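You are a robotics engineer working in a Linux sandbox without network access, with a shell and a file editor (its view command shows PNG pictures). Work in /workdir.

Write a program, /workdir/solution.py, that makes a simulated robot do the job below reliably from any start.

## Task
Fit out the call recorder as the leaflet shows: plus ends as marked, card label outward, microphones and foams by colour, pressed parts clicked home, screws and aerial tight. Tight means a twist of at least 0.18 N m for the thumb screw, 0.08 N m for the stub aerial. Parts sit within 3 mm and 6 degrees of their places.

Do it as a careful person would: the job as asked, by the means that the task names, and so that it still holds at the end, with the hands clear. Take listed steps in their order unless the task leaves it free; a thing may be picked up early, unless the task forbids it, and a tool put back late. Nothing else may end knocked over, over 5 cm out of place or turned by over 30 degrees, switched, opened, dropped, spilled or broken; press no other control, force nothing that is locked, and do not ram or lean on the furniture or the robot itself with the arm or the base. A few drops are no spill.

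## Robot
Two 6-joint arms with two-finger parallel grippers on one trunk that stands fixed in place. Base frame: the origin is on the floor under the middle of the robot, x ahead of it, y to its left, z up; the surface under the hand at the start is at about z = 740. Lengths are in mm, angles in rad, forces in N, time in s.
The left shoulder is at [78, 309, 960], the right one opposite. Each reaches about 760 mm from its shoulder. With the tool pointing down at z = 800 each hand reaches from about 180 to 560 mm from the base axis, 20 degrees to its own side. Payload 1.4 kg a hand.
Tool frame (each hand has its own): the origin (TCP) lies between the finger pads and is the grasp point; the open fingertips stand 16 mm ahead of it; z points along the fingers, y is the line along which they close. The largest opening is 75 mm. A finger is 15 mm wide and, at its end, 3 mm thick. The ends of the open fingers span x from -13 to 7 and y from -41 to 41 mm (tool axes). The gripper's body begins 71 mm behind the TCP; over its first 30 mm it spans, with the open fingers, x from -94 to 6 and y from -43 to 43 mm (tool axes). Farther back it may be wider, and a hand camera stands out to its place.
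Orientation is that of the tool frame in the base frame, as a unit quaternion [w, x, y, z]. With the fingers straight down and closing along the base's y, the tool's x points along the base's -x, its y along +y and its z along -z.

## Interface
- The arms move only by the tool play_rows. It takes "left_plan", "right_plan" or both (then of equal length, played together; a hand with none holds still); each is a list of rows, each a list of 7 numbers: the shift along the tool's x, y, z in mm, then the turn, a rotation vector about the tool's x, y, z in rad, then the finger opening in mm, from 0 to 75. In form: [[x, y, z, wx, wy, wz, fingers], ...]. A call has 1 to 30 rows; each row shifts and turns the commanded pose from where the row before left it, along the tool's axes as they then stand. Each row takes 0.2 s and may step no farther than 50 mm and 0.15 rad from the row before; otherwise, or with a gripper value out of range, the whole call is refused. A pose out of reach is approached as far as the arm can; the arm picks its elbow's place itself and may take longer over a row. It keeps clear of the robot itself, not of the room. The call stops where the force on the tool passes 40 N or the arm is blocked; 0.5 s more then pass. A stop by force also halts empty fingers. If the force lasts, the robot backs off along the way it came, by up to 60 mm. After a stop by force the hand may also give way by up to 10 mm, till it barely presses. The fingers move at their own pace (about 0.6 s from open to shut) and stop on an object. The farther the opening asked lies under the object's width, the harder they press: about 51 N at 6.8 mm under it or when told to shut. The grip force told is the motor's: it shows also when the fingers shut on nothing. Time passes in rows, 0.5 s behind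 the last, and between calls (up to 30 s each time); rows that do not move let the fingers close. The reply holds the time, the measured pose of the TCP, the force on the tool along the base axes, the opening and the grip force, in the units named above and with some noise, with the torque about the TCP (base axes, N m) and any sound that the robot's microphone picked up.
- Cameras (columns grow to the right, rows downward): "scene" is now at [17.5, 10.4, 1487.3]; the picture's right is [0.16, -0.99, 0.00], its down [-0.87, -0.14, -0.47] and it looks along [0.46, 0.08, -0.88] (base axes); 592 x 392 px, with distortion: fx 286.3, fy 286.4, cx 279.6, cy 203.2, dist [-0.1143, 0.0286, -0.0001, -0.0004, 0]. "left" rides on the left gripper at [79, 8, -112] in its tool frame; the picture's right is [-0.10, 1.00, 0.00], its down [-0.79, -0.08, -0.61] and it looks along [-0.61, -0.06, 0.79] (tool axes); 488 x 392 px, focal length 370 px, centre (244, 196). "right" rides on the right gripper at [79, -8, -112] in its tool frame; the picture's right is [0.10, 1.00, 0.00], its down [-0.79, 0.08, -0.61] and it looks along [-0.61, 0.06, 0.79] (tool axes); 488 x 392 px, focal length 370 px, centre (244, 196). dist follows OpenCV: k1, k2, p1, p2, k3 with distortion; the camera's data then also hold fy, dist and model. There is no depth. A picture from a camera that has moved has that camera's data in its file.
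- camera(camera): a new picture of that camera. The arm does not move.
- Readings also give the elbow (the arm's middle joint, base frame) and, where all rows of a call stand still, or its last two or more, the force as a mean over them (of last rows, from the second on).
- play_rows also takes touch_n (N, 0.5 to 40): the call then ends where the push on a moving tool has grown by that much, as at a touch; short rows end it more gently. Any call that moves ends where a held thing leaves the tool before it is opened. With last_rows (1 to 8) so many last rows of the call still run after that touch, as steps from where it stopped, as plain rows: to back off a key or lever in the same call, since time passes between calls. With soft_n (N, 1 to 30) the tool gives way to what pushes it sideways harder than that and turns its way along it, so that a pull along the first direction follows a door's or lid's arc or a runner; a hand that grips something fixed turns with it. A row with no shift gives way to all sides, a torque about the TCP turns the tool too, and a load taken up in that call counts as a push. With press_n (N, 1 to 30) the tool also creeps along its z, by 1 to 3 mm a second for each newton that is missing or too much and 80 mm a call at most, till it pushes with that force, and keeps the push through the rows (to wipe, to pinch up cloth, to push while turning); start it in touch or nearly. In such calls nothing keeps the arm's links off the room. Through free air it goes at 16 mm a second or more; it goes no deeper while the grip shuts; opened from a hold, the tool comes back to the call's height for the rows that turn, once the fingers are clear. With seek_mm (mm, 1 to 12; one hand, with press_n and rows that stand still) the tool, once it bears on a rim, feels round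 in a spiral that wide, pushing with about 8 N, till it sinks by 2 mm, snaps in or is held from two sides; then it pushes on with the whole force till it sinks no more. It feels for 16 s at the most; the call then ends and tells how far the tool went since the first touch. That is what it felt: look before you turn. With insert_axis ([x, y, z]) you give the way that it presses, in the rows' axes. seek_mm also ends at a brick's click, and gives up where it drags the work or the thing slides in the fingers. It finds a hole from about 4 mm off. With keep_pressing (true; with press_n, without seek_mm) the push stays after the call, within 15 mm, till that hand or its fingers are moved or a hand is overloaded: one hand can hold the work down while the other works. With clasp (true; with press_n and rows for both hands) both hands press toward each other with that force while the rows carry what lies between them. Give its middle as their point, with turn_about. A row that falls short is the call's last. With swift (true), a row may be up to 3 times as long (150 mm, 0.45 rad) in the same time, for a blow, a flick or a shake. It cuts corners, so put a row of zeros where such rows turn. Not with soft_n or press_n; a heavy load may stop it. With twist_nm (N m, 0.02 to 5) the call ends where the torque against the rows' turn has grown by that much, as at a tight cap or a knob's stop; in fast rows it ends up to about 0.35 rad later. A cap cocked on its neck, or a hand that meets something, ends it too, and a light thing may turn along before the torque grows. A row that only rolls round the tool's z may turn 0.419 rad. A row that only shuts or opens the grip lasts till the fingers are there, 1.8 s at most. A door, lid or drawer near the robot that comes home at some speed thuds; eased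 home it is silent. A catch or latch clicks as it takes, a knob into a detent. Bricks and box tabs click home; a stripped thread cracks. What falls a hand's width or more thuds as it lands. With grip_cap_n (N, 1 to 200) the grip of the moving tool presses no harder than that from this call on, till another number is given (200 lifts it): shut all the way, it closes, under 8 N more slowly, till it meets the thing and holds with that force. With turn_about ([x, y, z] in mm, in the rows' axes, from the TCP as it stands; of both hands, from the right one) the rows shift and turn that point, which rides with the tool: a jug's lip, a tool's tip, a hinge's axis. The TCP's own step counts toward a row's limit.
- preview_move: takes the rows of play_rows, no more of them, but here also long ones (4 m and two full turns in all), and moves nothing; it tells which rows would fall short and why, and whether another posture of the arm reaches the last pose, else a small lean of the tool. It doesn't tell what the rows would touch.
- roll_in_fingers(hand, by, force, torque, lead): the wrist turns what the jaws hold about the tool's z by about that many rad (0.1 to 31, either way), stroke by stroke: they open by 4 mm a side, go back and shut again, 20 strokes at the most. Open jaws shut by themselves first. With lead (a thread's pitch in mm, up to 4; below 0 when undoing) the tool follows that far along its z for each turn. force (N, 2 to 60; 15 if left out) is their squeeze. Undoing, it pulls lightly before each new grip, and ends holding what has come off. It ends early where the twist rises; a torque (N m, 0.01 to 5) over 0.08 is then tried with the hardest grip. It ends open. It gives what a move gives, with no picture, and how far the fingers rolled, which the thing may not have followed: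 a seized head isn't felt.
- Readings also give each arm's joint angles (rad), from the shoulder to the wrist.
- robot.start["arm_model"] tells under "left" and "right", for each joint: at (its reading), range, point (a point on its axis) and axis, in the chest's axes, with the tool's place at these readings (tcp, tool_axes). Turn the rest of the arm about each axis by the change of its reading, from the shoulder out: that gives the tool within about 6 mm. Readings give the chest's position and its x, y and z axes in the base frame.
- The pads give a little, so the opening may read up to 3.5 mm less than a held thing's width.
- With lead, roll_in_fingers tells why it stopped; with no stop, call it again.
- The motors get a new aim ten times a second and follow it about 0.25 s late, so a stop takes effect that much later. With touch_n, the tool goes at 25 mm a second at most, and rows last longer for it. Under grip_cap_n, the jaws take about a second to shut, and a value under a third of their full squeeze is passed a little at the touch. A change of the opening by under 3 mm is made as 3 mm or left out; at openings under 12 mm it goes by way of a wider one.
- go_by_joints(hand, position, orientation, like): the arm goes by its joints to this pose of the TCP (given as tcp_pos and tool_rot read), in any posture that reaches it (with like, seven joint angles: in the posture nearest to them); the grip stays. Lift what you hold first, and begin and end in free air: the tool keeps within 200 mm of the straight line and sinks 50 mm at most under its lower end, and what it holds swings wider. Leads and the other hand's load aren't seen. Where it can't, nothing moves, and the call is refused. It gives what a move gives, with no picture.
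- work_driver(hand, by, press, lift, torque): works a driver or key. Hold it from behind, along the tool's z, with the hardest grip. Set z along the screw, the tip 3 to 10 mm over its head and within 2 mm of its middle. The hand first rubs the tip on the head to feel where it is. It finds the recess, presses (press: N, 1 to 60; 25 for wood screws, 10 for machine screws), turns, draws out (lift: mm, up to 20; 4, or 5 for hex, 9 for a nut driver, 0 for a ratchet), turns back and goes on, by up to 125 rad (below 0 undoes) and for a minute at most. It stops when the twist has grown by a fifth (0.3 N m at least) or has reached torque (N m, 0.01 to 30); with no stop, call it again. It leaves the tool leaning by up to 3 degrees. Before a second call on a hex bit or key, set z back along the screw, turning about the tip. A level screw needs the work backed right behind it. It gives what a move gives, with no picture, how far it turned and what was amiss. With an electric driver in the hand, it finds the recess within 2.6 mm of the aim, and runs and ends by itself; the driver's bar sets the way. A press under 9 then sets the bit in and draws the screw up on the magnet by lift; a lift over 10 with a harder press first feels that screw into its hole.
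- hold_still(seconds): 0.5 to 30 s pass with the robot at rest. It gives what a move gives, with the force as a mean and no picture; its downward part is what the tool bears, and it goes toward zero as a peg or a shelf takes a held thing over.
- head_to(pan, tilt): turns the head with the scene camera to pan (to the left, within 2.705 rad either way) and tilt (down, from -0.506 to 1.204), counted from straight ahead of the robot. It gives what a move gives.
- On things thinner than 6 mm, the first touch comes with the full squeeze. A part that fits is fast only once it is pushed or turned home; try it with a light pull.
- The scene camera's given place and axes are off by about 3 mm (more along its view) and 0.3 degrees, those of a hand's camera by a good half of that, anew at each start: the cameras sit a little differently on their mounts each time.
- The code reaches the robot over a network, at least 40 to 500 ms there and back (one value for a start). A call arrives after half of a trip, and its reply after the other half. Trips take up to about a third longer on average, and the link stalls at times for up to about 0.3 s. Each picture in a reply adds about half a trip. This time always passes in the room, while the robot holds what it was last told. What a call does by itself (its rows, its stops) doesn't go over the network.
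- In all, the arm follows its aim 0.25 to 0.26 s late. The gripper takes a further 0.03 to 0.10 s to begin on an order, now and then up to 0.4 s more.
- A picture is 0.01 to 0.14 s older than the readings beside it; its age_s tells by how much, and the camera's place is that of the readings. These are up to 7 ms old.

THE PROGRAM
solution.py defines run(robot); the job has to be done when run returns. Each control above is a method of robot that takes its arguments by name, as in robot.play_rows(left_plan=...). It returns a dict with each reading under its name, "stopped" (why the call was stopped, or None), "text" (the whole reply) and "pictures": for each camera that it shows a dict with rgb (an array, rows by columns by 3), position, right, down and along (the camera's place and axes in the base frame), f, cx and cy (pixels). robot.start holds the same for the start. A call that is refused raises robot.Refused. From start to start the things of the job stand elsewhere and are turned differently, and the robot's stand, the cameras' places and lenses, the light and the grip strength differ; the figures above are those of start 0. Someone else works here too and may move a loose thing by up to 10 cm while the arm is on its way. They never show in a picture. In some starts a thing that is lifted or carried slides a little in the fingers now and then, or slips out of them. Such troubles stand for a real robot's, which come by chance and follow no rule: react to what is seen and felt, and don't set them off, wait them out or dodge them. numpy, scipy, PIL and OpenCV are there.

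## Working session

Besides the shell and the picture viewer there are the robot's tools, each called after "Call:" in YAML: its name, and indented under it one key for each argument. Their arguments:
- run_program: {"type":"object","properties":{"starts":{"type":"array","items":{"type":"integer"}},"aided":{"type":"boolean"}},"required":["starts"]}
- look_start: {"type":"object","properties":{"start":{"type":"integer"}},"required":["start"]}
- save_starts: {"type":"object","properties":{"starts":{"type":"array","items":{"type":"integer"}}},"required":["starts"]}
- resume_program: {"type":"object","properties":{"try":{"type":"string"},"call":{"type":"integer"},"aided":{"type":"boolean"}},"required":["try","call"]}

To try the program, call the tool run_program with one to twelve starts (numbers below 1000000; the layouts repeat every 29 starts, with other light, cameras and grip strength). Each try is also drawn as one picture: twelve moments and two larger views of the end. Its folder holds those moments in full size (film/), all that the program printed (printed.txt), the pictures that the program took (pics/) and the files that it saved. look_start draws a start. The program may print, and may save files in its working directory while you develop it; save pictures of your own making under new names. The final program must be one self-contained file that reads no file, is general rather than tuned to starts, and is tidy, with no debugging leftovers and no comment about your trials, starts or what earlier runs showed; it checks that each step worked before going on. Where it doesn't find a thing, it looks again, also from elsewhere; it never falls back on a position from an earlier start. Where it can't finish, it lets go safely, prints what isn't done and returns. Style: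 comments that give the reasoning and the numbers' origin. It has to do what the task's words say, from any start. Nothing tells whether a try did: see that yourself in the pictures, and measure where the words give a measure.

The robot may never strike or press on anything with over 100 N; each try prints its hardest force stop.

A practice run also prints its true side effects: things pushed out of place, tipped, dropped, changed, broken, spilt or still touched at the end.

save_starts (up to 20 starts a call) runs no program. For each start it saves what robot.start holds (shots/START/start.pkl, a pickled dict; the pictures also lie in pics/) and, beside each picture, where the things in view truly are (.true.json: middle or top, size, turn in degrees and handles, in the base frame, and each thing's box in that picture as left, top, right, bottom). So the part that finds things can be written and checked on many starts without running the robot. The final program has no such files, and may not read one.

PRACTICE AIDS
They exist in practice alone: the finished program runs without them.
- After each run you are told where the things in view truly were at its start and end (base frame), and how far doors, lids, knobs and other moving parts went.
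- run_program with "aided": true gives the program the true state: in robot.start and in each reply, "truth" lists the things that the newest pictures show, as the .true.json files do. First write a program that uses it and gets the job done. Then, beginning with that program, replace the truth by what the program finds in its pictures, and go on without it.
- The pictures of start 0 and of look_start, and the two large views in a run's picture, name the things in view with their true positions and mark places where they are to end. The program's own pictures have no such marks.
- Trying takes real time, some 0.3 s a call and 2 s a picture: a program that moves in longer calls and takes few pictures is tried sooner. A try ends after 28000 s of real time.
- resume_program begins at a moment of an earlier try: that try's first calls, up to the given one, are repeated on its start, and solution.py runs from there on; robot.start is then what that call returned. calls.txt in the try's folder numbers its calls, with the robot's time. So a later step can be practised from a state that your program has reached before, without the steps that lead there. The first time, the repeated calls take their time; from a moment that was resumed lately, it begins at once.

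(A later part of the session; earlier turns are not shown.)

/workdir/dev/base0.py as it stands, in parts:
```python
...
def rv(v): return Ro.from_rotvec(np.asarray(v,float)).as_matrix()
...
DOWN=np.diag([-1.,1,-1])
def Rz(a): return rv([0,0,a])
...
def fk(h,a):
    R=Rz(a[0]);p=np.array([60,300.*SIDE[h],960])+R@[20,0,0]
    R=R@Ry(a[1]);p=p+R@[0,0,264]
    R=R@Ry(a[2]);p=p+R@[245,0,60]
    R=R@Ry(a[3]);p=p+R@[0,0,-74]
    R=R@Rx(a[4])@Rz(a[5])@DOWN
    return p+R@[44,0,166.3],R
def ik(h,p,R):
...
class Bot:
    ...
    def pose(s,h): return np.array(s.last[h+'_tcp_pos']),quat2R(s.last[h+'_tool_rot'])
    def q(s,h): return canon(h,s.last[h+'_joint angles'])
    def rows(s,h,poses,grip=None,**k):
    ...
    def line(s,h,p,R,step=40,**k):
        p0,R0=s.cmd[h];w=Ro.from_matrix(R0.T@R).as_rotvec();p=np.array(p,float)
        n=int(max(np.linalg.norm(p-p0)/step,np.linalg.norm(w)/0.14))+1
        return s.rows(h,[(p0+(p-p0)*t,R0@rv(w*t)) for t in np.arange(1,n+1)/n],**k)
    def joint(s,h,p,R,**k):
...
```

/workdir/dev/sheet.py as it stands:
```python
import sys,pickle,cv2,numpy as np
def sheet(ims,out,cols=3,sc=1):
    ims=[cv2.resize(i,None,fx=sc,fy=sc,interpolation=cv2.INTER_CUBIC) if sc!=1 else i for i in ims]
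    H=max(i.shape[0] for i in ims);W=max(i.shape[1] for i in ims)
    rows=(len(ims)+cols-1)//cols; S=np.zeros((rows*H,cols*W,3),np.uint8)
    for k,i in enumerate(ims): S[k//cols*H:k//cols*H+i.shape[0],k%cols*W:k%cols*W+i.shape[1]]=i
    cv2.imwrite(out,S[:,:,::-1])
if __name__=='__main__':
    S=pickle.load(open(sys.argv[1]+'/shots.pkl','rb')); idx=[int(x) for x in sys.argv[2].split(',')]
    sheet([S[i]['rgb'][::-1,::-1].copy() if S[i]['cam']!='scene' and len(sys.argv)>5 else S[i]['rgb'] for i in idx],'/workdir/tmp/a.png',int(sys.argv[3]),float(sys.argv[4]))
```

View /workdir/tmp/b.png

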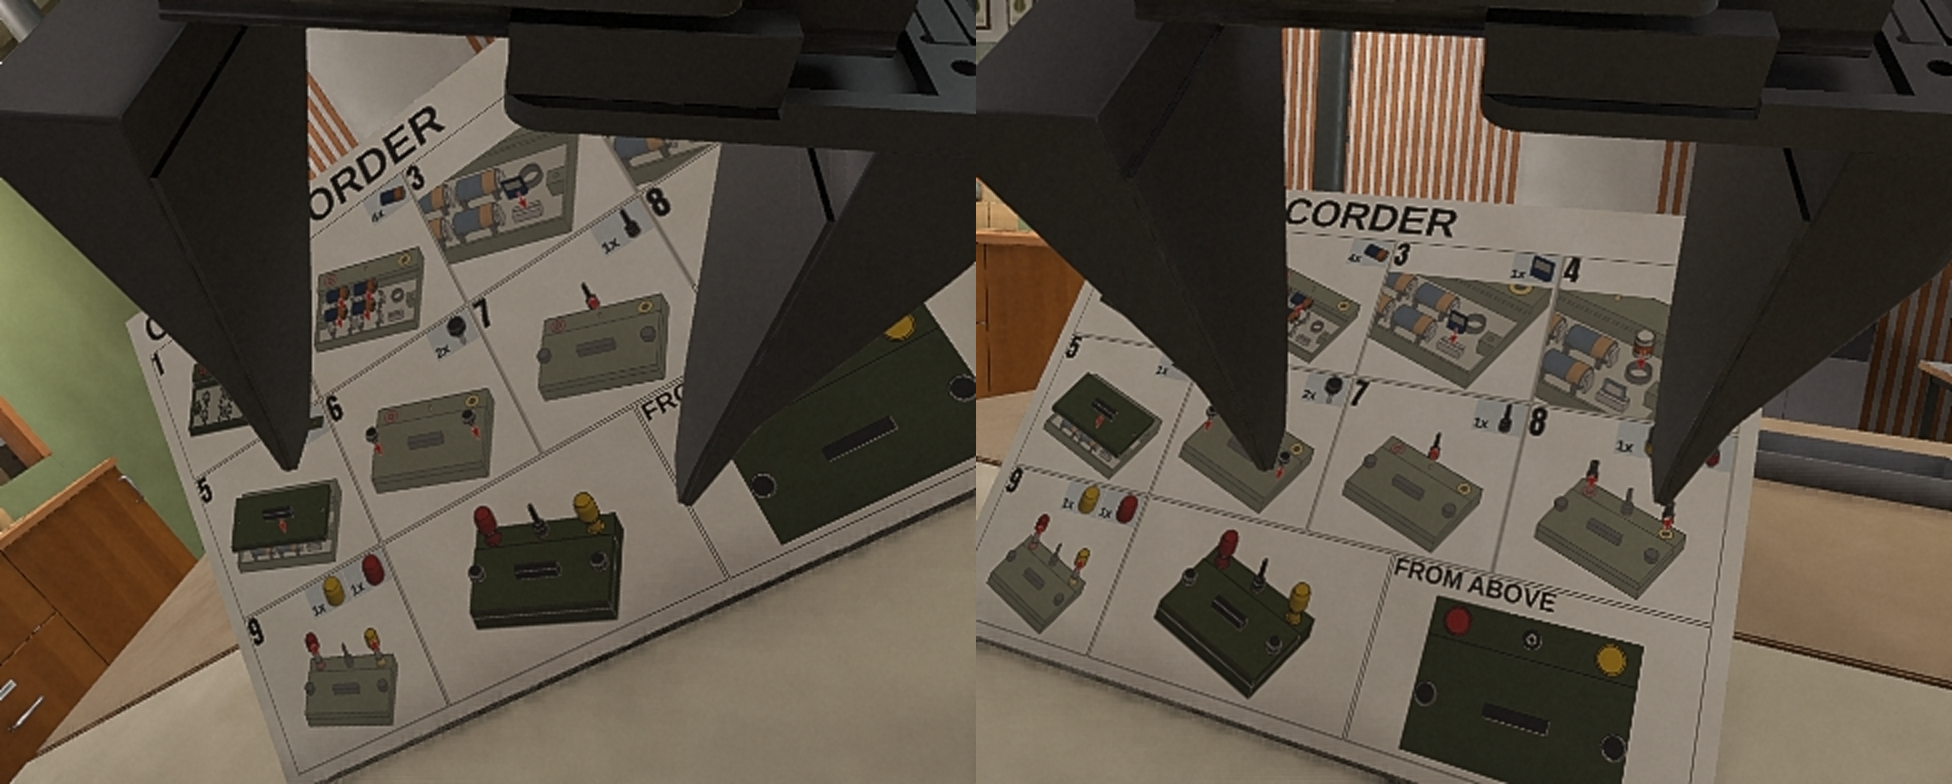

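View /workdir/tmp/a.png

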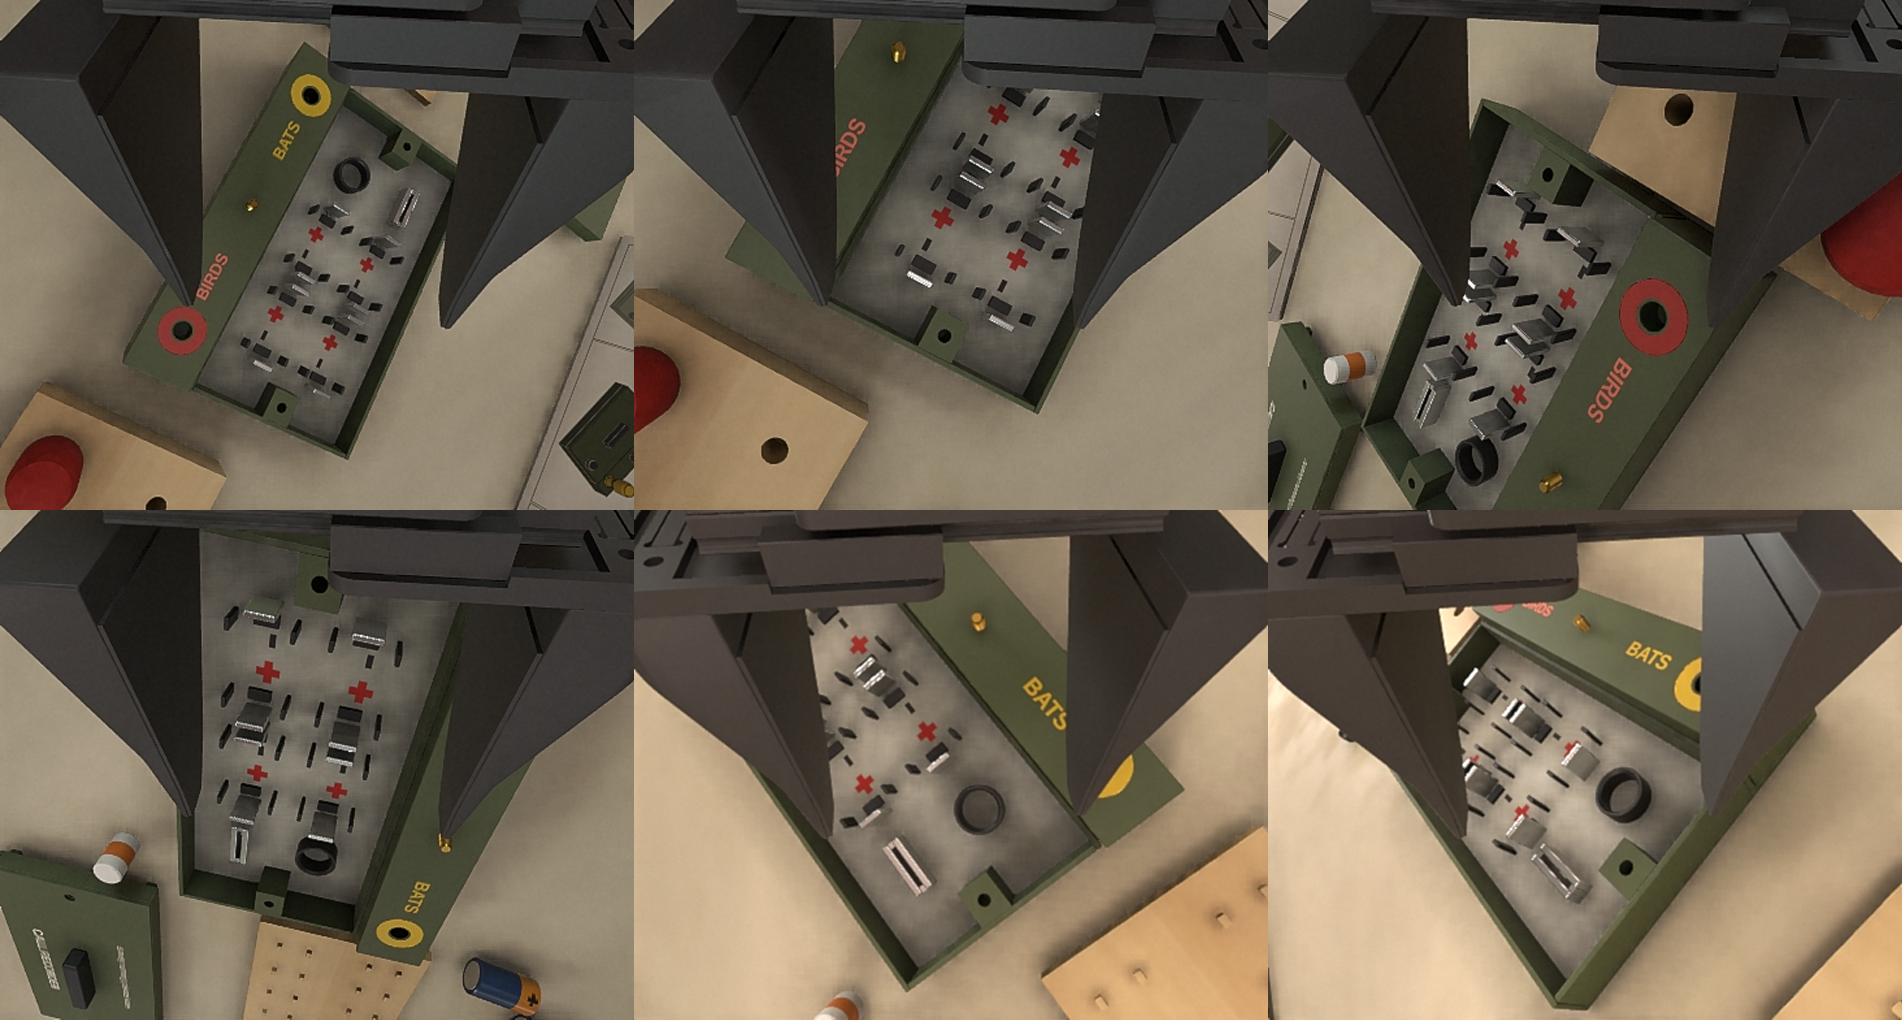

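```bash
cd /workdir; python3 -c "
import pickle,cv2,numpy as np
S=pickle.load(open('runs/005_start4/shots.pkl','rb'))
im=S[1]['rgb'][::-1,::-1]
cv2.imwrite('tmp/b.png',cv2.resize(im[115:215,170:360,::-1],None,fx=7,fy=7,interpolation=cv2.INTER_CUBIC))
"; python3 dev/sheet.py runs/005_start4 6,7,11,12 2 1.6 flip
```

```text
(no output)
```

View /workdir/tmp/b.png

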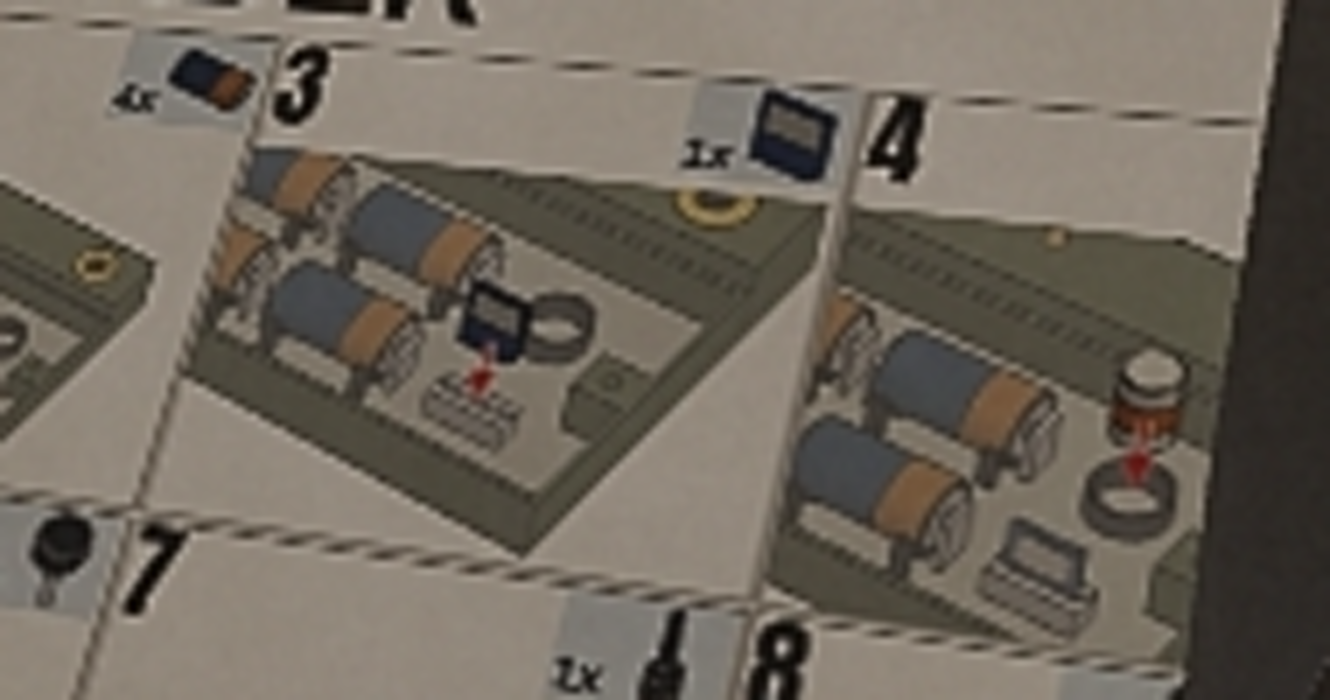

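View /workdir/tmp/a.png

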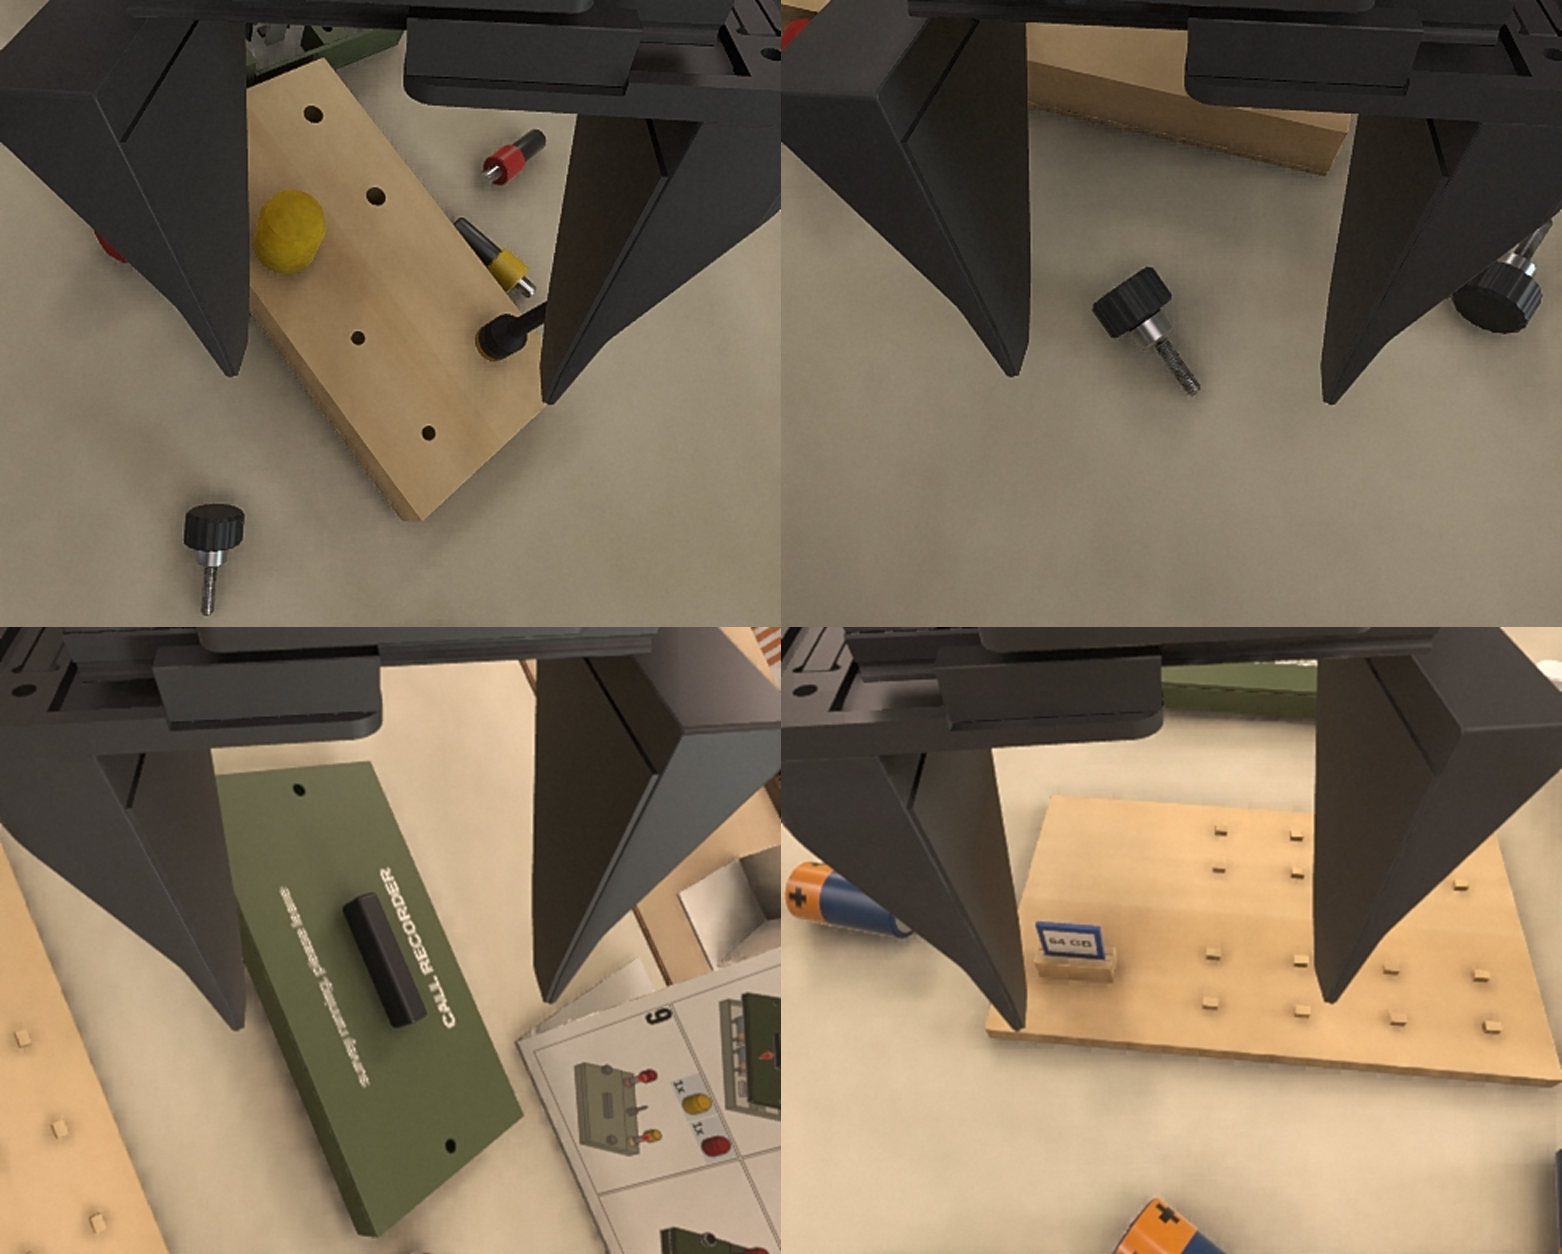

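```bash
cd /workdir
cat > solution.py <<'E'
import sys; sys.path.insert(0,'/workdir/dev')
from base0 import *
def run(robot):
    b=Bot(robot); L=[]
    h='right'
    def log(tag):
        L.append(dict(tag=tag,t=b.last['t'],cmd=ik(h,*b.cmd[h]),q=b.q(h),pose=b.pose(h),cp=b.cmd[h],F=b.last[h+'_force'],T=b.last[h+'_torque'],stop=b.last['stopped'],text=b.last['text']))
        pickle.dump(L,open('log.pkl','wb'))
    p0=np.array([330,-60,860.]);R0=Rz(0.7)@DOWN
    b.joint(h,p0+[0,0,100],R0,grip=0);log('a')
    b.line(h,p0,R0);log('a')
    for i in range(4): b.line(h,p0,R0);log('settle')
    a0=ik(h,p0,R0)
    for j in range(6):
        st=0.004 if j<3 else 0.008
        for k in list(range(1,9))+list(range(7,-9,-1))+list(range(-7,1)):
            a=a0.copy();a[j]+=k*st
            b.rows(h,[fk(h,a)]);log(f'j{j}')
    b.line(h,p0+[0,0,-80],R0);log('low')
    for k in range(1,22):
        ok=b.line(h,p0+[0,0,-80-3*k],R0);log('press')
        if not ok: break
    p,R=b.cmd[h]
    for k in range(1,16):
        b.line(h,p+[0,0,3*k],R);log('lift')
E
```

```text
(no output)
```

Call:
run_program:
  starts: [4]

```text
start 4: the program ran to its end; ended at 186 s after 235 calls; force stops 0; side effects: none; picture: runs/006_start4/film.png
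truly, at the start (base frame, mm): recorder case middle [555.0, -3.0, 764.0], turned 92.0 degrees; drier canister middle [681.0, 112.0, 755.0], turned 39.0 degrees; recorder lid middle [718.0, 262.0, 760.0], turned 90.0 degrees; recorder cell middle [398.0, 158.0, 753.0], turned 168.0 degrees; recorder cell middle [372.0, 288.0, 753.0], turned 59.0 degrees; recorder cell middle [339.0, 225.0, 753.0], turned 148.0 degrees; recorder cell middle [503.0, 444.0, 753.0], turned 83.0 degrees; memory card middle [480.0, 343.0, 765.0], turned -90.0 degrees; thumb screw middle [366.0, -320.0, 749.0], turned -131.0 degrees; thumb screw middle [428.0, -433.0, 752.0], turned -111.0 degrees; stub aerial middle [542.0, -350.0, 804.0], turned -90.0 degrees; red microphone middle [652.0, -228.0, 750.0], turned -66.0 degrees; yellow microphone middle [589.0, -273.0, 750.0], turned 21.0 degrees; red foam windshield middle [477.0, -185.0, 790.0], turned -90.0 degrees; yellow foam windshield middle [477.0, -245.0, 790.0], turned -90.0 degrees; cell board middle [515.0, 265.0, 750.0], turned -90.0 degrees
truly, at the end (base frame, mm): recorder case middle [555.0, -3.0, 764.0], turned 92.0 degrees; drier canister middle [681.0, 112.0, 755.0], turned 39.0 degrees; recorder lid middle [718.0, 262.0, 760.0], turned 90.0 degrees; recorder cell middle [398.0, 158.0, 753.0], turned 168.0 degrees; recorder cell middle [372.0, 288.0, 753.0], turned 59.0 degrees; recorder cell middle [339.0, 225.0, 753.0], turned 148.0 degrees; recorder cell middle [503.0, 444.0, 753.0], turned 83.0 degrees; memory card middle [480.0, 343.0, 765.0], turned -90.0 degrees; red microphone middle [652.0, -228.0, 750.0], turned -66.0 degrees; drilled block middle [510.0, -275.0, 759.0], turned -90.0 degrees; cell board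 middle [515.0, 265.0, 750.0], turned -90.0 degrees
```

```bash
cd /workdir; python3 -c "import matplotlib; print(matplotlib.__version__)"; which gcc g++ cc; pip list 2>/dev/null | head -30; cat > tmp/an1.py <<'E'
import pickle,numpy as np
np.set_printoptions(precision=1,suppress=True,linewidth=200)
L=pickle.load(open('runs/006_start4/log.pkl','rb'))
for l in L[:6]: print(l['tag'],l['t'],(l['q']-l['cmd'])*1000,l['pose'][0]-l['cp'][0],l['F'])
a0=L[1]['cmd']
for j in range(6):
    l=[x for x in L if x['tag']==f'j{j}']
    print(j,' '.join('%d:%d'%(round((x['cmd'][j]-a0[j])*1000),round((x['q'][j]-a0[j])*1000)) for x in l))
for l in L:
    if l['tag'] in('low','press','lift'): print(l['tag'],l['cp'][0][2].round(1),(l['q']-l['cmd'])*1000,l['pose'][0],l['F'],l['T'])
E
python3 tmp/an1.py
```

```text
a 3.2 [ 4.3 -0.3  4.6 -7.9  6.8 20.7] [-0.5  1.6 -1.6] [-3.5, -2.3, -0.6]
a 4.4 [  9.3 -13.6 -19.9  48.9   6.8   4.7] [-6.4  0.4 10.6] [0.1, -0.3, 0.2]
settle 5.1 [  9.3 -13.6 -15.9  13.9   6.8   4.7] [-0.4  5.5  8.5] [-0.8, -0.3, 1.6]
settle 5.9 [  9.3 -13.6 -15.9  13.9   6.8   4.7] [-0.4  5.5  8.4] [0.5, 0.0, 0.8]
settle 6.7 [  9.3 -13.6 -15.9  13.9   6.8   4.7] [-0.4  5.4  8.3] [0.3, 0.2, 1.7]
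settle 7.4 [  9.3 -13.6 -15.9  13.9   6.8   4.7] [-0.5  5.4  8.2] [1.0, 0.0, 0.0]
0 4:11 8:13 12:14 16:14 20:14 24:21 28:23 32:30 28:28 24:26 20:25 16:23 12:21 8:14 4:13 0:7 -4:2 -8:-3 -12:-5 -16:-7 -20:-14 -24:-15 -28:-22 -32:-24 -28:-24 -24:-24 -20:-22 -16:-19 -12:-19 -8:-12 -4:-8 0:-8
1 4:-10 8:-10 12:-7 16:-5 20:0 24:2 28:4 32:11 28:11 24:11 20:9 16:9 12:9 8:9 4:9 0:9 -4:9 -8:7 -12:7 -16:7 -20:4 -24:2 -28:-1 -32:-3 -28:-5 -24:-3 -20:-3 -16:-3 -12:-3 -8:-3 -4:-3 0:-3
2 4:-4 8:-2 12:5 16:10 20:10 24:10 28:10 32:20 28:20 24:20 20:20 16:20 12:20 8:20 4:20 0:17 -4:13 -8:10 -12:1 -16:1 -20:1 -24:-6 -28:-6 -32:-16 -28:-16 -24:-16 -20:-16 -16:-16 -12:-16 -8:-16 -4:-15 0:-8
3 8:2 16:7 24:12 32:19 40:26 48:35 56:43 64:45 56:49 48:49 40:49 32:45 24:38 16:29 8:22 0:12 -8:9 -16:-4 -24:-7 -32:-19 -40:-25 -48:-33 -56:-35 -64:-44 -56:-46 -48:-47 -40:-46 -32:-40 -24:-30 -16:-26 -8:-12 0:-11
4 8:5 16:5 24:12 32:19 40:26 48:35 56:42 64:49 56:53 48:53 40:49 32:47 24:37 16:28 8:19 0:11 -8:2 -16:-3 -24:-9 -32:-17 -40:-26 -48:-35 -56:-43 -64:-52 -56:-52 -48:-50 -40:-49 -32:-42 -24:-36 -16:-29 -8:-22 0:-16
5 8:3 16:3 24:10 32:15 40:27 48:34 56:41 64:48 56:52 48:52 40:50 32:45 24:36 16:29 8:21 0:12 -8:3 -16:-6 -24:-11 -32:-21 -40:-28 -48:-35 -56:-42 -64:-49 -56:-51 -48:-49 -40:-49 -32:-46 -24:-39 -16:-32 -8:-23 0:-16
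low 780.0 [  2.3 -20.4 -13.9  40.8  -7.2 -14.3] [329.1 -60.8 791.1] [-0.2, -0.4, 0.7] [-0.04, 0.02, -0.06]
press 777.0 [  2.3 -24.7 -10.6  14.8  -7.2 -14.3] [333.9 -56.3 787.9] [0.5, 1.8, 1.5] [-0.06, 0.03, -0.01]
press 774.0 [  0.3 -23.2 -12.2  15.7  -7.2 -14.3] [334.3 -56.6 784.8] [0.7, 0.8, 1.7] [-0.05, -0.01, -0.06]
press 771.0 [  0.3 -25.6 -12.6  15.6  -7.2 -14.3] [333.9 -56.6 782.3] [0.4, 0.0, 0.8] [-0.02, 0.0, -0.08]
press 768.0 [  0.3 -25.2 -10.8  15.4  -7.2 -14.3] [334.2 -56.6 779.4] [-0.1, 0.5, 0.8] [-0.04, -0.02, -0.05]
press 765.0 [  0.3 -24.9 -11.9  16.2  -7.2 -14.3] [334.  -56.5 776.2] [-0.1, 0.6, 1.4] [-0.04, 0.0, -0.06]
press 762.0 [  0.3 -26.6  -9.9  13.9  -7.2 -13.3] [334.4 -57.  772.9] [-0.3, 0.0, 0.6] [-0.01, -0.01, -0.04]
press 759.0 [  0.3 -26.4 -11.8  17.6  -7.2 -13.3] [334.6 -56.7 770.8] [-0.6, -0.2, 1.8] [-0.01, 0.0, -0.03]
press 756.0 [  0.3 -24.3 -13.5  17.2  -7.2 -13.3] [334.7 -56.2 767.4] [0.6, 0.9, 0.7] [-0.03, 0.0, -0.05]
press 753.0 [  2.3 -24.3 -12.1  15.8  -7.2 -13.3] [334.3 -56.1 764.2] [0.4, -0.1, 2.1] [-0.03, 0.06, -0.01]
press 750.0 [  2.3 -26.3 -11.5  15.2  -7.2 -13.3] [334.3 -55.9 761.2] [-0.1, 0.6, 0.7] [-0.04, 0.0, -0.04]
press 747.0 [  2.3 -23.4 -10.8  16.7  -7.2 -13.3] [333.9 -56.5 756.8] [-0.8, -0.2, 1.1] [-0.06, 0.05, -0.01]
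press 744.0 [  2.3 -26.6 -12.   20.   -7.2 -13.3] [334.4 -55.8 756. ] [0.6, 0.2, 5.7] [0.09, 0.0, -0.04]
press 741.0 [  2.3 -33.9 -13.   26.3  -7.2 -13.3] [334.6 -56.  755.8] [0.4, -0.7, 5.9] [0.01, -0.01, -0.04]
press 738.0 [  2.3 -39.2 -13.9  34.6  -7.2 -13.3] [334.7 -56.1 755.6] [-1.3, 0.2, 7.7] [-0.02, -0.01, -0.03]
press 735.0 [  2.3 -46.6 -14.7  42.7  -7.2 -13.3] [334.7 -56.  755.5] [-0.6, -1.6, 9.0] [0.01, -0.03, -0.01]
press 732.0 [  2.3 -54.1 -15.3  50.8  -7.2 -13.3] [334.7 -56.  755.3] [-0.9, -0.6, 10.0] [0.02, -0.06, -0.01]
press 729.0 [  2.3 -61.7 -15.8  56.9  -7.2 -13.3] [334.7 -56.  755.2] [-0.5, -1.0, 11.6] [0.05, -0.05, -0.03]
press 726.0 [  0.3 -68.3 -16.2  64.8  -7.2 -13.3] [334.8 -56.3 754.8] [-2.7, -0.6, 13.6] [0.02, -0.06, 0.01]
press 723.0 [  0.3 -72.  -23.4  79.7  -7.2 -13.3] [334.9 -56.3 754.7] [-2.4, -2.3, 13.9] [0.06, -0.12, -0.06]
press 720.0 [  2.3 -79.7 -23.5  87.6  -7.2 -13.3] [334.7 -56.1 754.5] [-2.0, -1.5, 17.2] [0.08, -0.06, -0.04]
press 717.0 [  0.3 -85.5 -23.4  95.3  -7.2 -13.3] [334.8 -56.2 754.3] [-2.2, -1.2, 17.8] [0.06, -0.09, -0.04]
lift 720.0 [  2.3 -77.7 -23.5  87.6  -7.2 -13.3] [334.7 -56.1 754.4] [-2.6, -2.0, 17.2] [0.06, -0.1, -0.03]
lift 723.0 [  2.3 -72.  -23.4  79.7  -7.2 -13.3] [334.4 -55.5 754.7] [-0.8, -2.1, 15.9] [0.09, -0.11, -0.04]
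lift 726.0 [  4.3 -64.3 -25.2  73.8  -7.2 -13.3] [334.3 -55.3 754.9] [-1.2, -1.9, 14.2] [0.04, -0.11, -0.06]
lift 729.0 [  4.3 -56.7 -24.8  65.9  -7.2 -13.3] [334.2 -55.2 755.1] [-1.0, -1.0, 14.5] [0.03, -0.08, -0.02]
lift 732.0 [  4.3 -49.1 -24.3  57.8  -7.2 -13.3] [334.1 -55.2 755.3] [-0.9, -0.7, 12.0] [0.01, -0.06, -0.03]
lift 735.0 [  2.3 -43.6 -23.7  49.7  -7.2 -13.3] [334.4 -55.6 755.5] [-0.9, 1.3, 11.0] [0.07, -0.07, -0.02]
lift 738.0 [  2.3 -36.2 -22.9  43.6  -7.2 -13.3] [334.6 -55.7 755.7] [0.5, 1.5, 9.6] [0.07, -0.09, -0.04]
lift 741.0 [  2.3 -28.9 -22.   35.3  -7.2 -13.3] [334.6 -55.9 756.1] [0.3, 1.0, 7.4] [0.03, -0.06, -0.03]
lift 744.0 [  2.3 -21.6 -21.   27.   -7.2 -13.3] [334.4 -55.6 756.2] [2.0, 1.1, 7.8] [0.03, -0.05, -0.02]
lift 747.0 [  2.3 -16.4 -19.8  18.7  -7.2 -13.3] [334.3 -55.5 756.4] [2.3, 0.6, 5.6] [0.03, -0.04, -0.03]
lift 750.0 [  2.3  -9.3 -18.5  11.2  -7.2 -13.3] [334.4 -55.8 756.6] [1.2, 2.3, 4.4] [0.01, -0.06, 0.0]
lift 753.0 [  2.3  -2.3 -15.1   2.8  -7.2 -11.3] [334.3 -55.9 756.6] [0.9, 1.6, 2.9] [0.01, -0.01, -0.01]
lift 756.0 [  2.3   3.7 -13.5  -3.8  -7.2 -11.3] [333.9 -55.9 756.8] [2.1, 0.7, 1.0] [0.0, -0.01, -0.04]
lift 759.0 [  2.3  10.6 -11.8  -8.4  -7.2 -11.3] [333.3 -56.4 756.9] [1.1, 0.4, 0.4] [0.04, -0.02, -0.04]
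lift 762.0 [  4.3  17.4  -9.9  -9.1  -7.2 -11.3] [331.6 -57.4 757.6] [1.2, 0.8, -0.8] [0.01, -0.04, -0.01]Traceback (most recent call last):
  File "<string>", line 1, in <module>
    import matplotlib; print(matplotlib.__version__)
    ^^^^^^^^^^^^^^^^^
ModuleNotFoundError: No module named 'matplotlib'
which: no gcc in (/usr/local/sbin:/usr/local/bin:/usr/sbin:/usr/bin:/sbin:/bin)
which: no g++ in (/usr/local/sbin:/usr/local/bin:/usr/sbin:/usr/bin:/sbin:/bin)
which: no cc in (/usr/local/sbin:/usr/local/bin:/usr/sbin:/usr/bin:/sbin:/bin)
```

```bash
cd /workdir
cat > tmp/fing.py <<'E'
import pickle,numpy as np,cv2
for h in ['left','right']:
    ims=np.array([pickle.load(open(f'shots/{s}/start.pkl','rb'))['pictures'][h]['rgb'] for s in range(29)]).astype(np.float32)
    g=ims.max(-1)
    mx=np.sort(g,0)[-3]; mn=np.median(ims,0)
    cv2.imwrite(f'tmp/f_{h}.png',np.hstack([cv2.resize(np.dstack([mx]*3),None,fx=2,fy=2),cv2.resize(np.clip(mn[:,:,::-1]*1.8,0,255),None,fx=2,fy=2)]))
    # subpixel position of finger inner edges
    out=[]
    for s in range(29):
        r=[]
        for y in (200,260):
            for x0,x1,sg in ((135,175,1),(320,365,-1)):
                d=sg*np.diff(g[s,y-2:y+3,x0:x1].mean(0)); k=d.argmax(); k=min(max(k,1),len(d)-2); w=d[k-1:k+2]; r.append(x0+k+.5+(w[2]-w[0])/w.sum())
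        out.append(r)
    print(h,np.round(np.array(out).T,1))
E
python3 tmp/fing.py
```

```text
left [[154.8 158.5 156.5 151.4 154.6 155.8 153.  150.7 165.6 169.3 154.1 155.3
  154.1 154.3 155.7 156.9 151.  150.5 151.3 157.  158.9 157.6 148.4 154.3
  155.2 155.1 135.3 172.3 154.5]
 [341.4 336.2 340.8 340.3 337.8 340.3 337.4 339.2 342.4 343.3 336.9 342.7
  344.5 336.8 342.5 341.9 343.  340.6 336.5 342.  346.3 342.8 340.4 339.9
  341.8 342.8 344.2 339.9 339. ]
 [154.3 158.  155.7 151.1 154.3 155.4 150.8 154.1 151.6 157.  153.2 155.4
  160.2 153.8 155.5 156.4 150.3 150.1 150.3 156.7 158.4 157.1 147.7 153.9
  155.  154.2 159.4 157.5 154.1]
 [350.7 345.5 350.4 349.5 347.  349.7 346.6 348.6 351.5 332.3 346.1 352.4
  353.9 346.2 351.6 351.7 352.6 344.8 345.7 351.5 355.7 352.  349.7 349.2
  351.2 352.4 353.6 349.6 348.5]]
right [[149.5 146.5 146.4 147.8 145.9 151.1 143.3 144.2 144.5 141.2 143.2 145.2
  144.9 141.7 144.8 158.7 145.5 147.2 144.1 147.8 143.7 150.8 144.1 143.2
  143.1 156.2 148.3 144.5 142.3]
 [332.7 324.7 361.1 325.6 331.9 334.8 325.2 331.6 334.9 331.8 325.9 328.5
  330.1 333.5 331.4 331.1 332.7 329.9 330.8 332.3 327.8 336.5 327.8 361.2
  325.9 339.7 331.8 329.8 329.6]
 [140.4 137.1 137.  138.5 136.4 142.  165.5 146.1 135.6 157.3 135.9 136.2
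  135.5 165.  135.6 149.5 136.  137.7 143.9 138.6 138.4 141.3 131.  167.
  161.5 147.1 139.1 135.8 137.2]
 [328.8 329.6 332.3 327.4 332.  331.7 325.6 331.8 335.7 332.5 326.1 330.6
  330.8 329.5 331.5 331.6 323.1 330.3 331.  332.6 327.9 336.8 328.7 331.9
  326.3 340.7 332.4 329.9 329.9]][ WARN:0@0.650] global loadsave.cpp:1063 imwrite_ Unsupported depth image for selected encoder is fallbacked to CV_8U.
```

View /workdir/tmp/f_right.png

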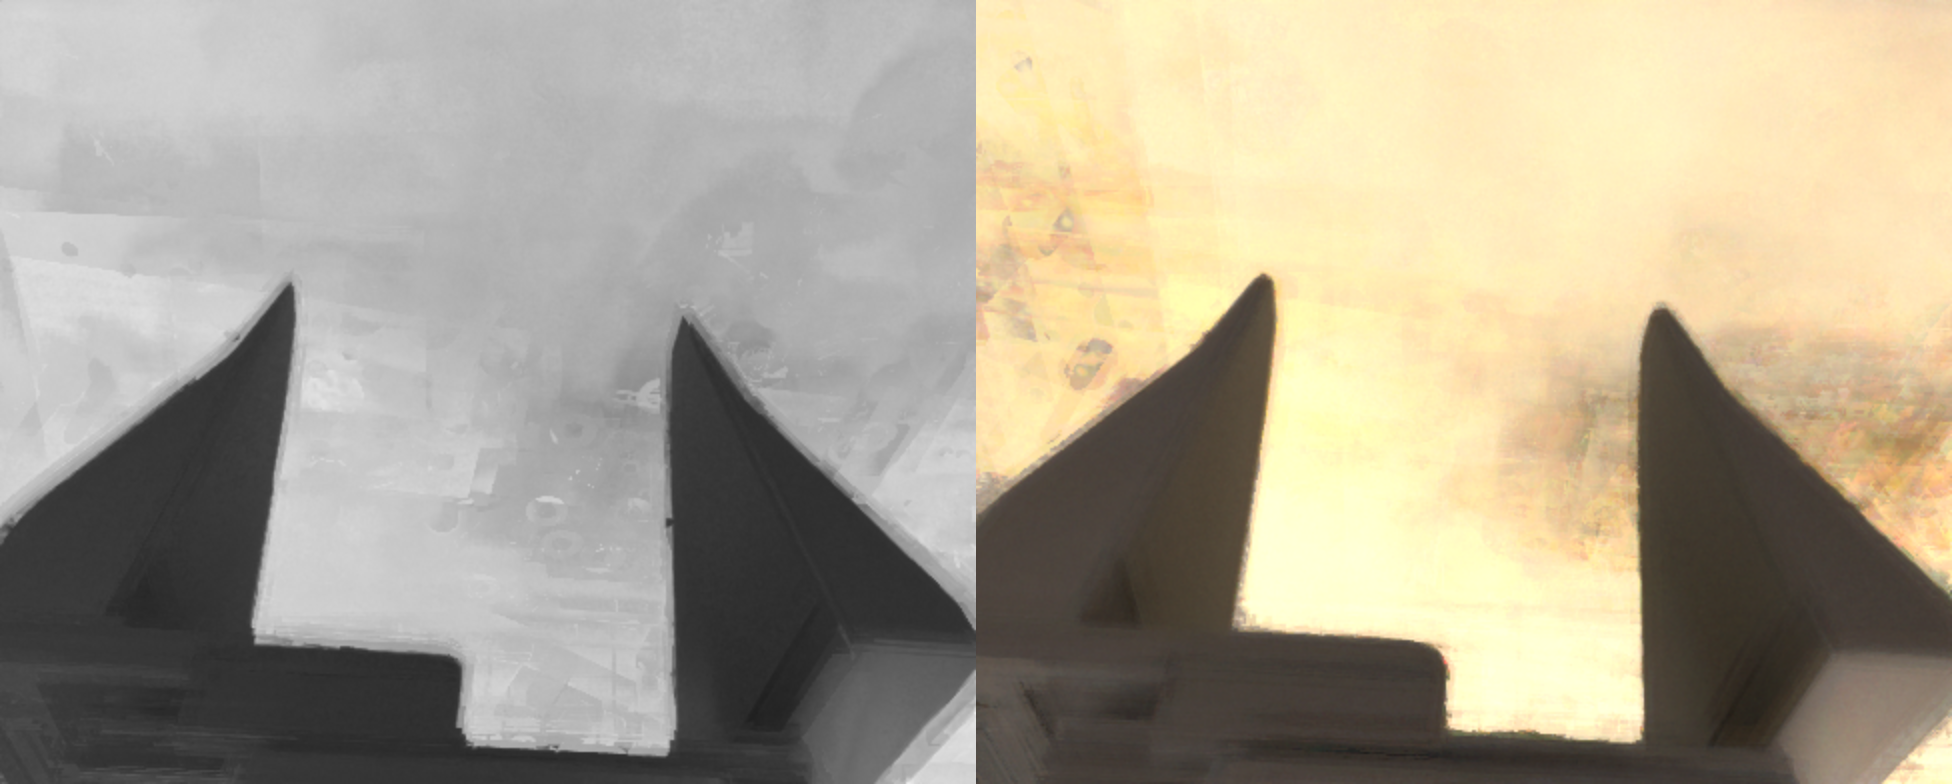

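```bash
cd /workdir; cat > tmp/ba.py <<'E'
import sys; sys.path.insert(0,'dev')
from base0 import *
from scipy.optimize import least_squares
S=pickle.load(open('runs/005_start4/shots.pkl','rb'))
obs={2:((0,0),dict(dpp=(304,43),dmp=(124,357),wmm=(347,458),red=(182,331),yel=(311,96),stud=(250,208),bm=(281,408),bp=(407,147),pmp=(275,314),pmm=(330,343),ppp=(316,234),ppm=(366,265),ring=(351,174),slot=(406,206))),
3:((634,0),dict(bm=(944,336),pmp=(942,217),pmm=(1017,259),ppp=(998,114),ppm=(1070,157),wmm=(1038,412),dmp=(726,259),stud=(898,47))),
4:((1268,0),dict(red=(1653,317),bm=(1548,174),bp=(1411,483),pmm=(1511,249),pmp=(1567,298),ppm=(1470,341),ppp=(1519,394),wmm=(1483,100),wpm=(1364,427),stud=(1546,486))),
5:((0,510),dict(bm=(319,584),bp=(268,904),pmm=(267,672),pmp=(360,692),ppm=(257,773),ppp=(336,790),yel=(399,933),wpm=(182,893),dpp=(421,965),ring=(316,860))),
8:((634,510),dict(bp=(984,900),ppp=(926,731),ppm=(864,784),pmp=(859,644),wpm=(907,990),dpp=(1184,789),ring=(980,809),slot=(907,866),stud=(979,622)))}
names=sorted({k for o in obs.values() for k in o[1]})
init=dict(dpp=(115,81,40),dmp=(-115,81,40),wmm=(-115,-81,28),wpm=(115,-81,28),red=(-90,60,40),yel=(90,60,40),stud=(0,60,49),bm=(-103,-21,28),bp=(103,-21,28),pmp=(-45,2,3),pmm=(-45,-44,3),ppp=(25,2,3),ppm=(25,-44,3),ring=(75,5,14),slot=(75,-45,14))
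Rc=Rz(np.radians(92));pc=np.array([555,-3,740.])
x0=[np.array(init[n],float) for n in names]
for i in obs:
    P=S[i];C=np.array([P['right'],P['down'],P['along']]).T
    x0+=[Ro.from_matrix(Rc.T@C).as_rotvec(),Rc.T@(P['position']-pc)]
def res(x):
    X=dict(zip(names,x[:3*len(names)].reshape(-1,3)));c=x[3*len(names):].reshape(-1,6);r=[]
    for k,(i,(off,o)) in enumerate(obs.items()):
        R=rv(c[k,:3])
        for n,uv in o.items():
            u=488-(np.array(uv)-off+.5)[0]/1.3;v=392-(np.array(uv)-off+.5)[1]/1.3
            q=R.T@(X[n]-c[k,3:]);r+=[369.7*q[0]/q[2]+244-u,369.7*q[1]/q[2]+196-v]
    r+=list(3*np.r_[X['dpp'][:2]-[115,81],X['dmp'][:2]-[-115,81],X['wmm'][:2]-[-115,-81],X['wpm'][:2]-[115,-81],X['stud'][2]-49,X['dpp'][2]-X['dmp'][2],X['wmm'][2]-X['wpm'][2],X['pmp'][2]-X['pmm'][2],X['ppp'][2]-X['pmm'][2],X['ppm'][2]-X['pmm'][2],X['red'][2]-X['dpp'][2],X['yel'][2]-X['dpp'][2]])
    return np.array(r)
s=least_squares(res,np.concatenate(x0),loss='soft_l1');print(np.abs(s.fun).mean())
for n,X in zip(names,s.x.reshape(-1,3)): print(n,X.round(1))
c=s.x[3*len(names):].reshape(-1,6);c0=np.concatenate(x0)[3*len(names):].reshape(-1,6)
for a,b in zip(c,c0): print(np.degrees(Ro.from_matrix(Rc@rv(a[:3])@rv(b[:3]).T@Rc.T).as_rotvec()),Rc@(a[3:]-b[3:]))
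pickle.dump(dict(zip(obs,c)),open('tmp/ba.pkl','wb'))
E
python3 tmp/ba.py; python3 -c "
import pickle,cv2,numpy as np
S=pickle.load(open('runs/005_start4/shots.pkl','rb'))
a=S[5]['rgb'][::-1,::-1][50:300,140:340];b=S[10]['rgb'][::-1,::-1][100:350,140:340]
cv2.imwrite('tmp/b.png',cv2.resize(np.hstack([np.clip(a*1.5,0,255).astype(np.uint8),b])[:,:,::-1],None,fx=4,fy=4,interpolation=cv2.INTER_CUBIC))
"
```

```text
0.28852598871980717
bm [-103.3  -20.7   30.8]
bp [102.4 -21.9  31. ]
dmp [-114.9   80.9   42. ]
dpp [115.   81.1  42.1]
pmm [-50.1 -41.5   9.6]
pmp [-50.1   4.9   9.6]
ppm [ 14.3 -41.8   9.6]
ppp [14.1  4.4  9.6]
red [-85.8  60.6  42.1]
ring [66.3  2.5 17.5]
slot [ 66.1 -45.1  23. ]
stud [-0.  60.4 49. ]
wmm [-115.1  -81.    29.1]
wpm [115.  -81.   29.1]
yel [86.6 59.8 42.1]
[ 0.294  1.338 -2.53 ] [ 3.931 -4.76   0.198]
[ 0.194 -0.263 -3.018] [-2.285 -7.98  -3.904]
[ 0.218  2.748 -0.471] [  8.856 -11.552   3.425]
[ 0.396  3.293 -0.116] [ 9.317 -9.472  0.674]
[-2.088 -2.589  3.117] [-14.344  -4.736   7.499]
```

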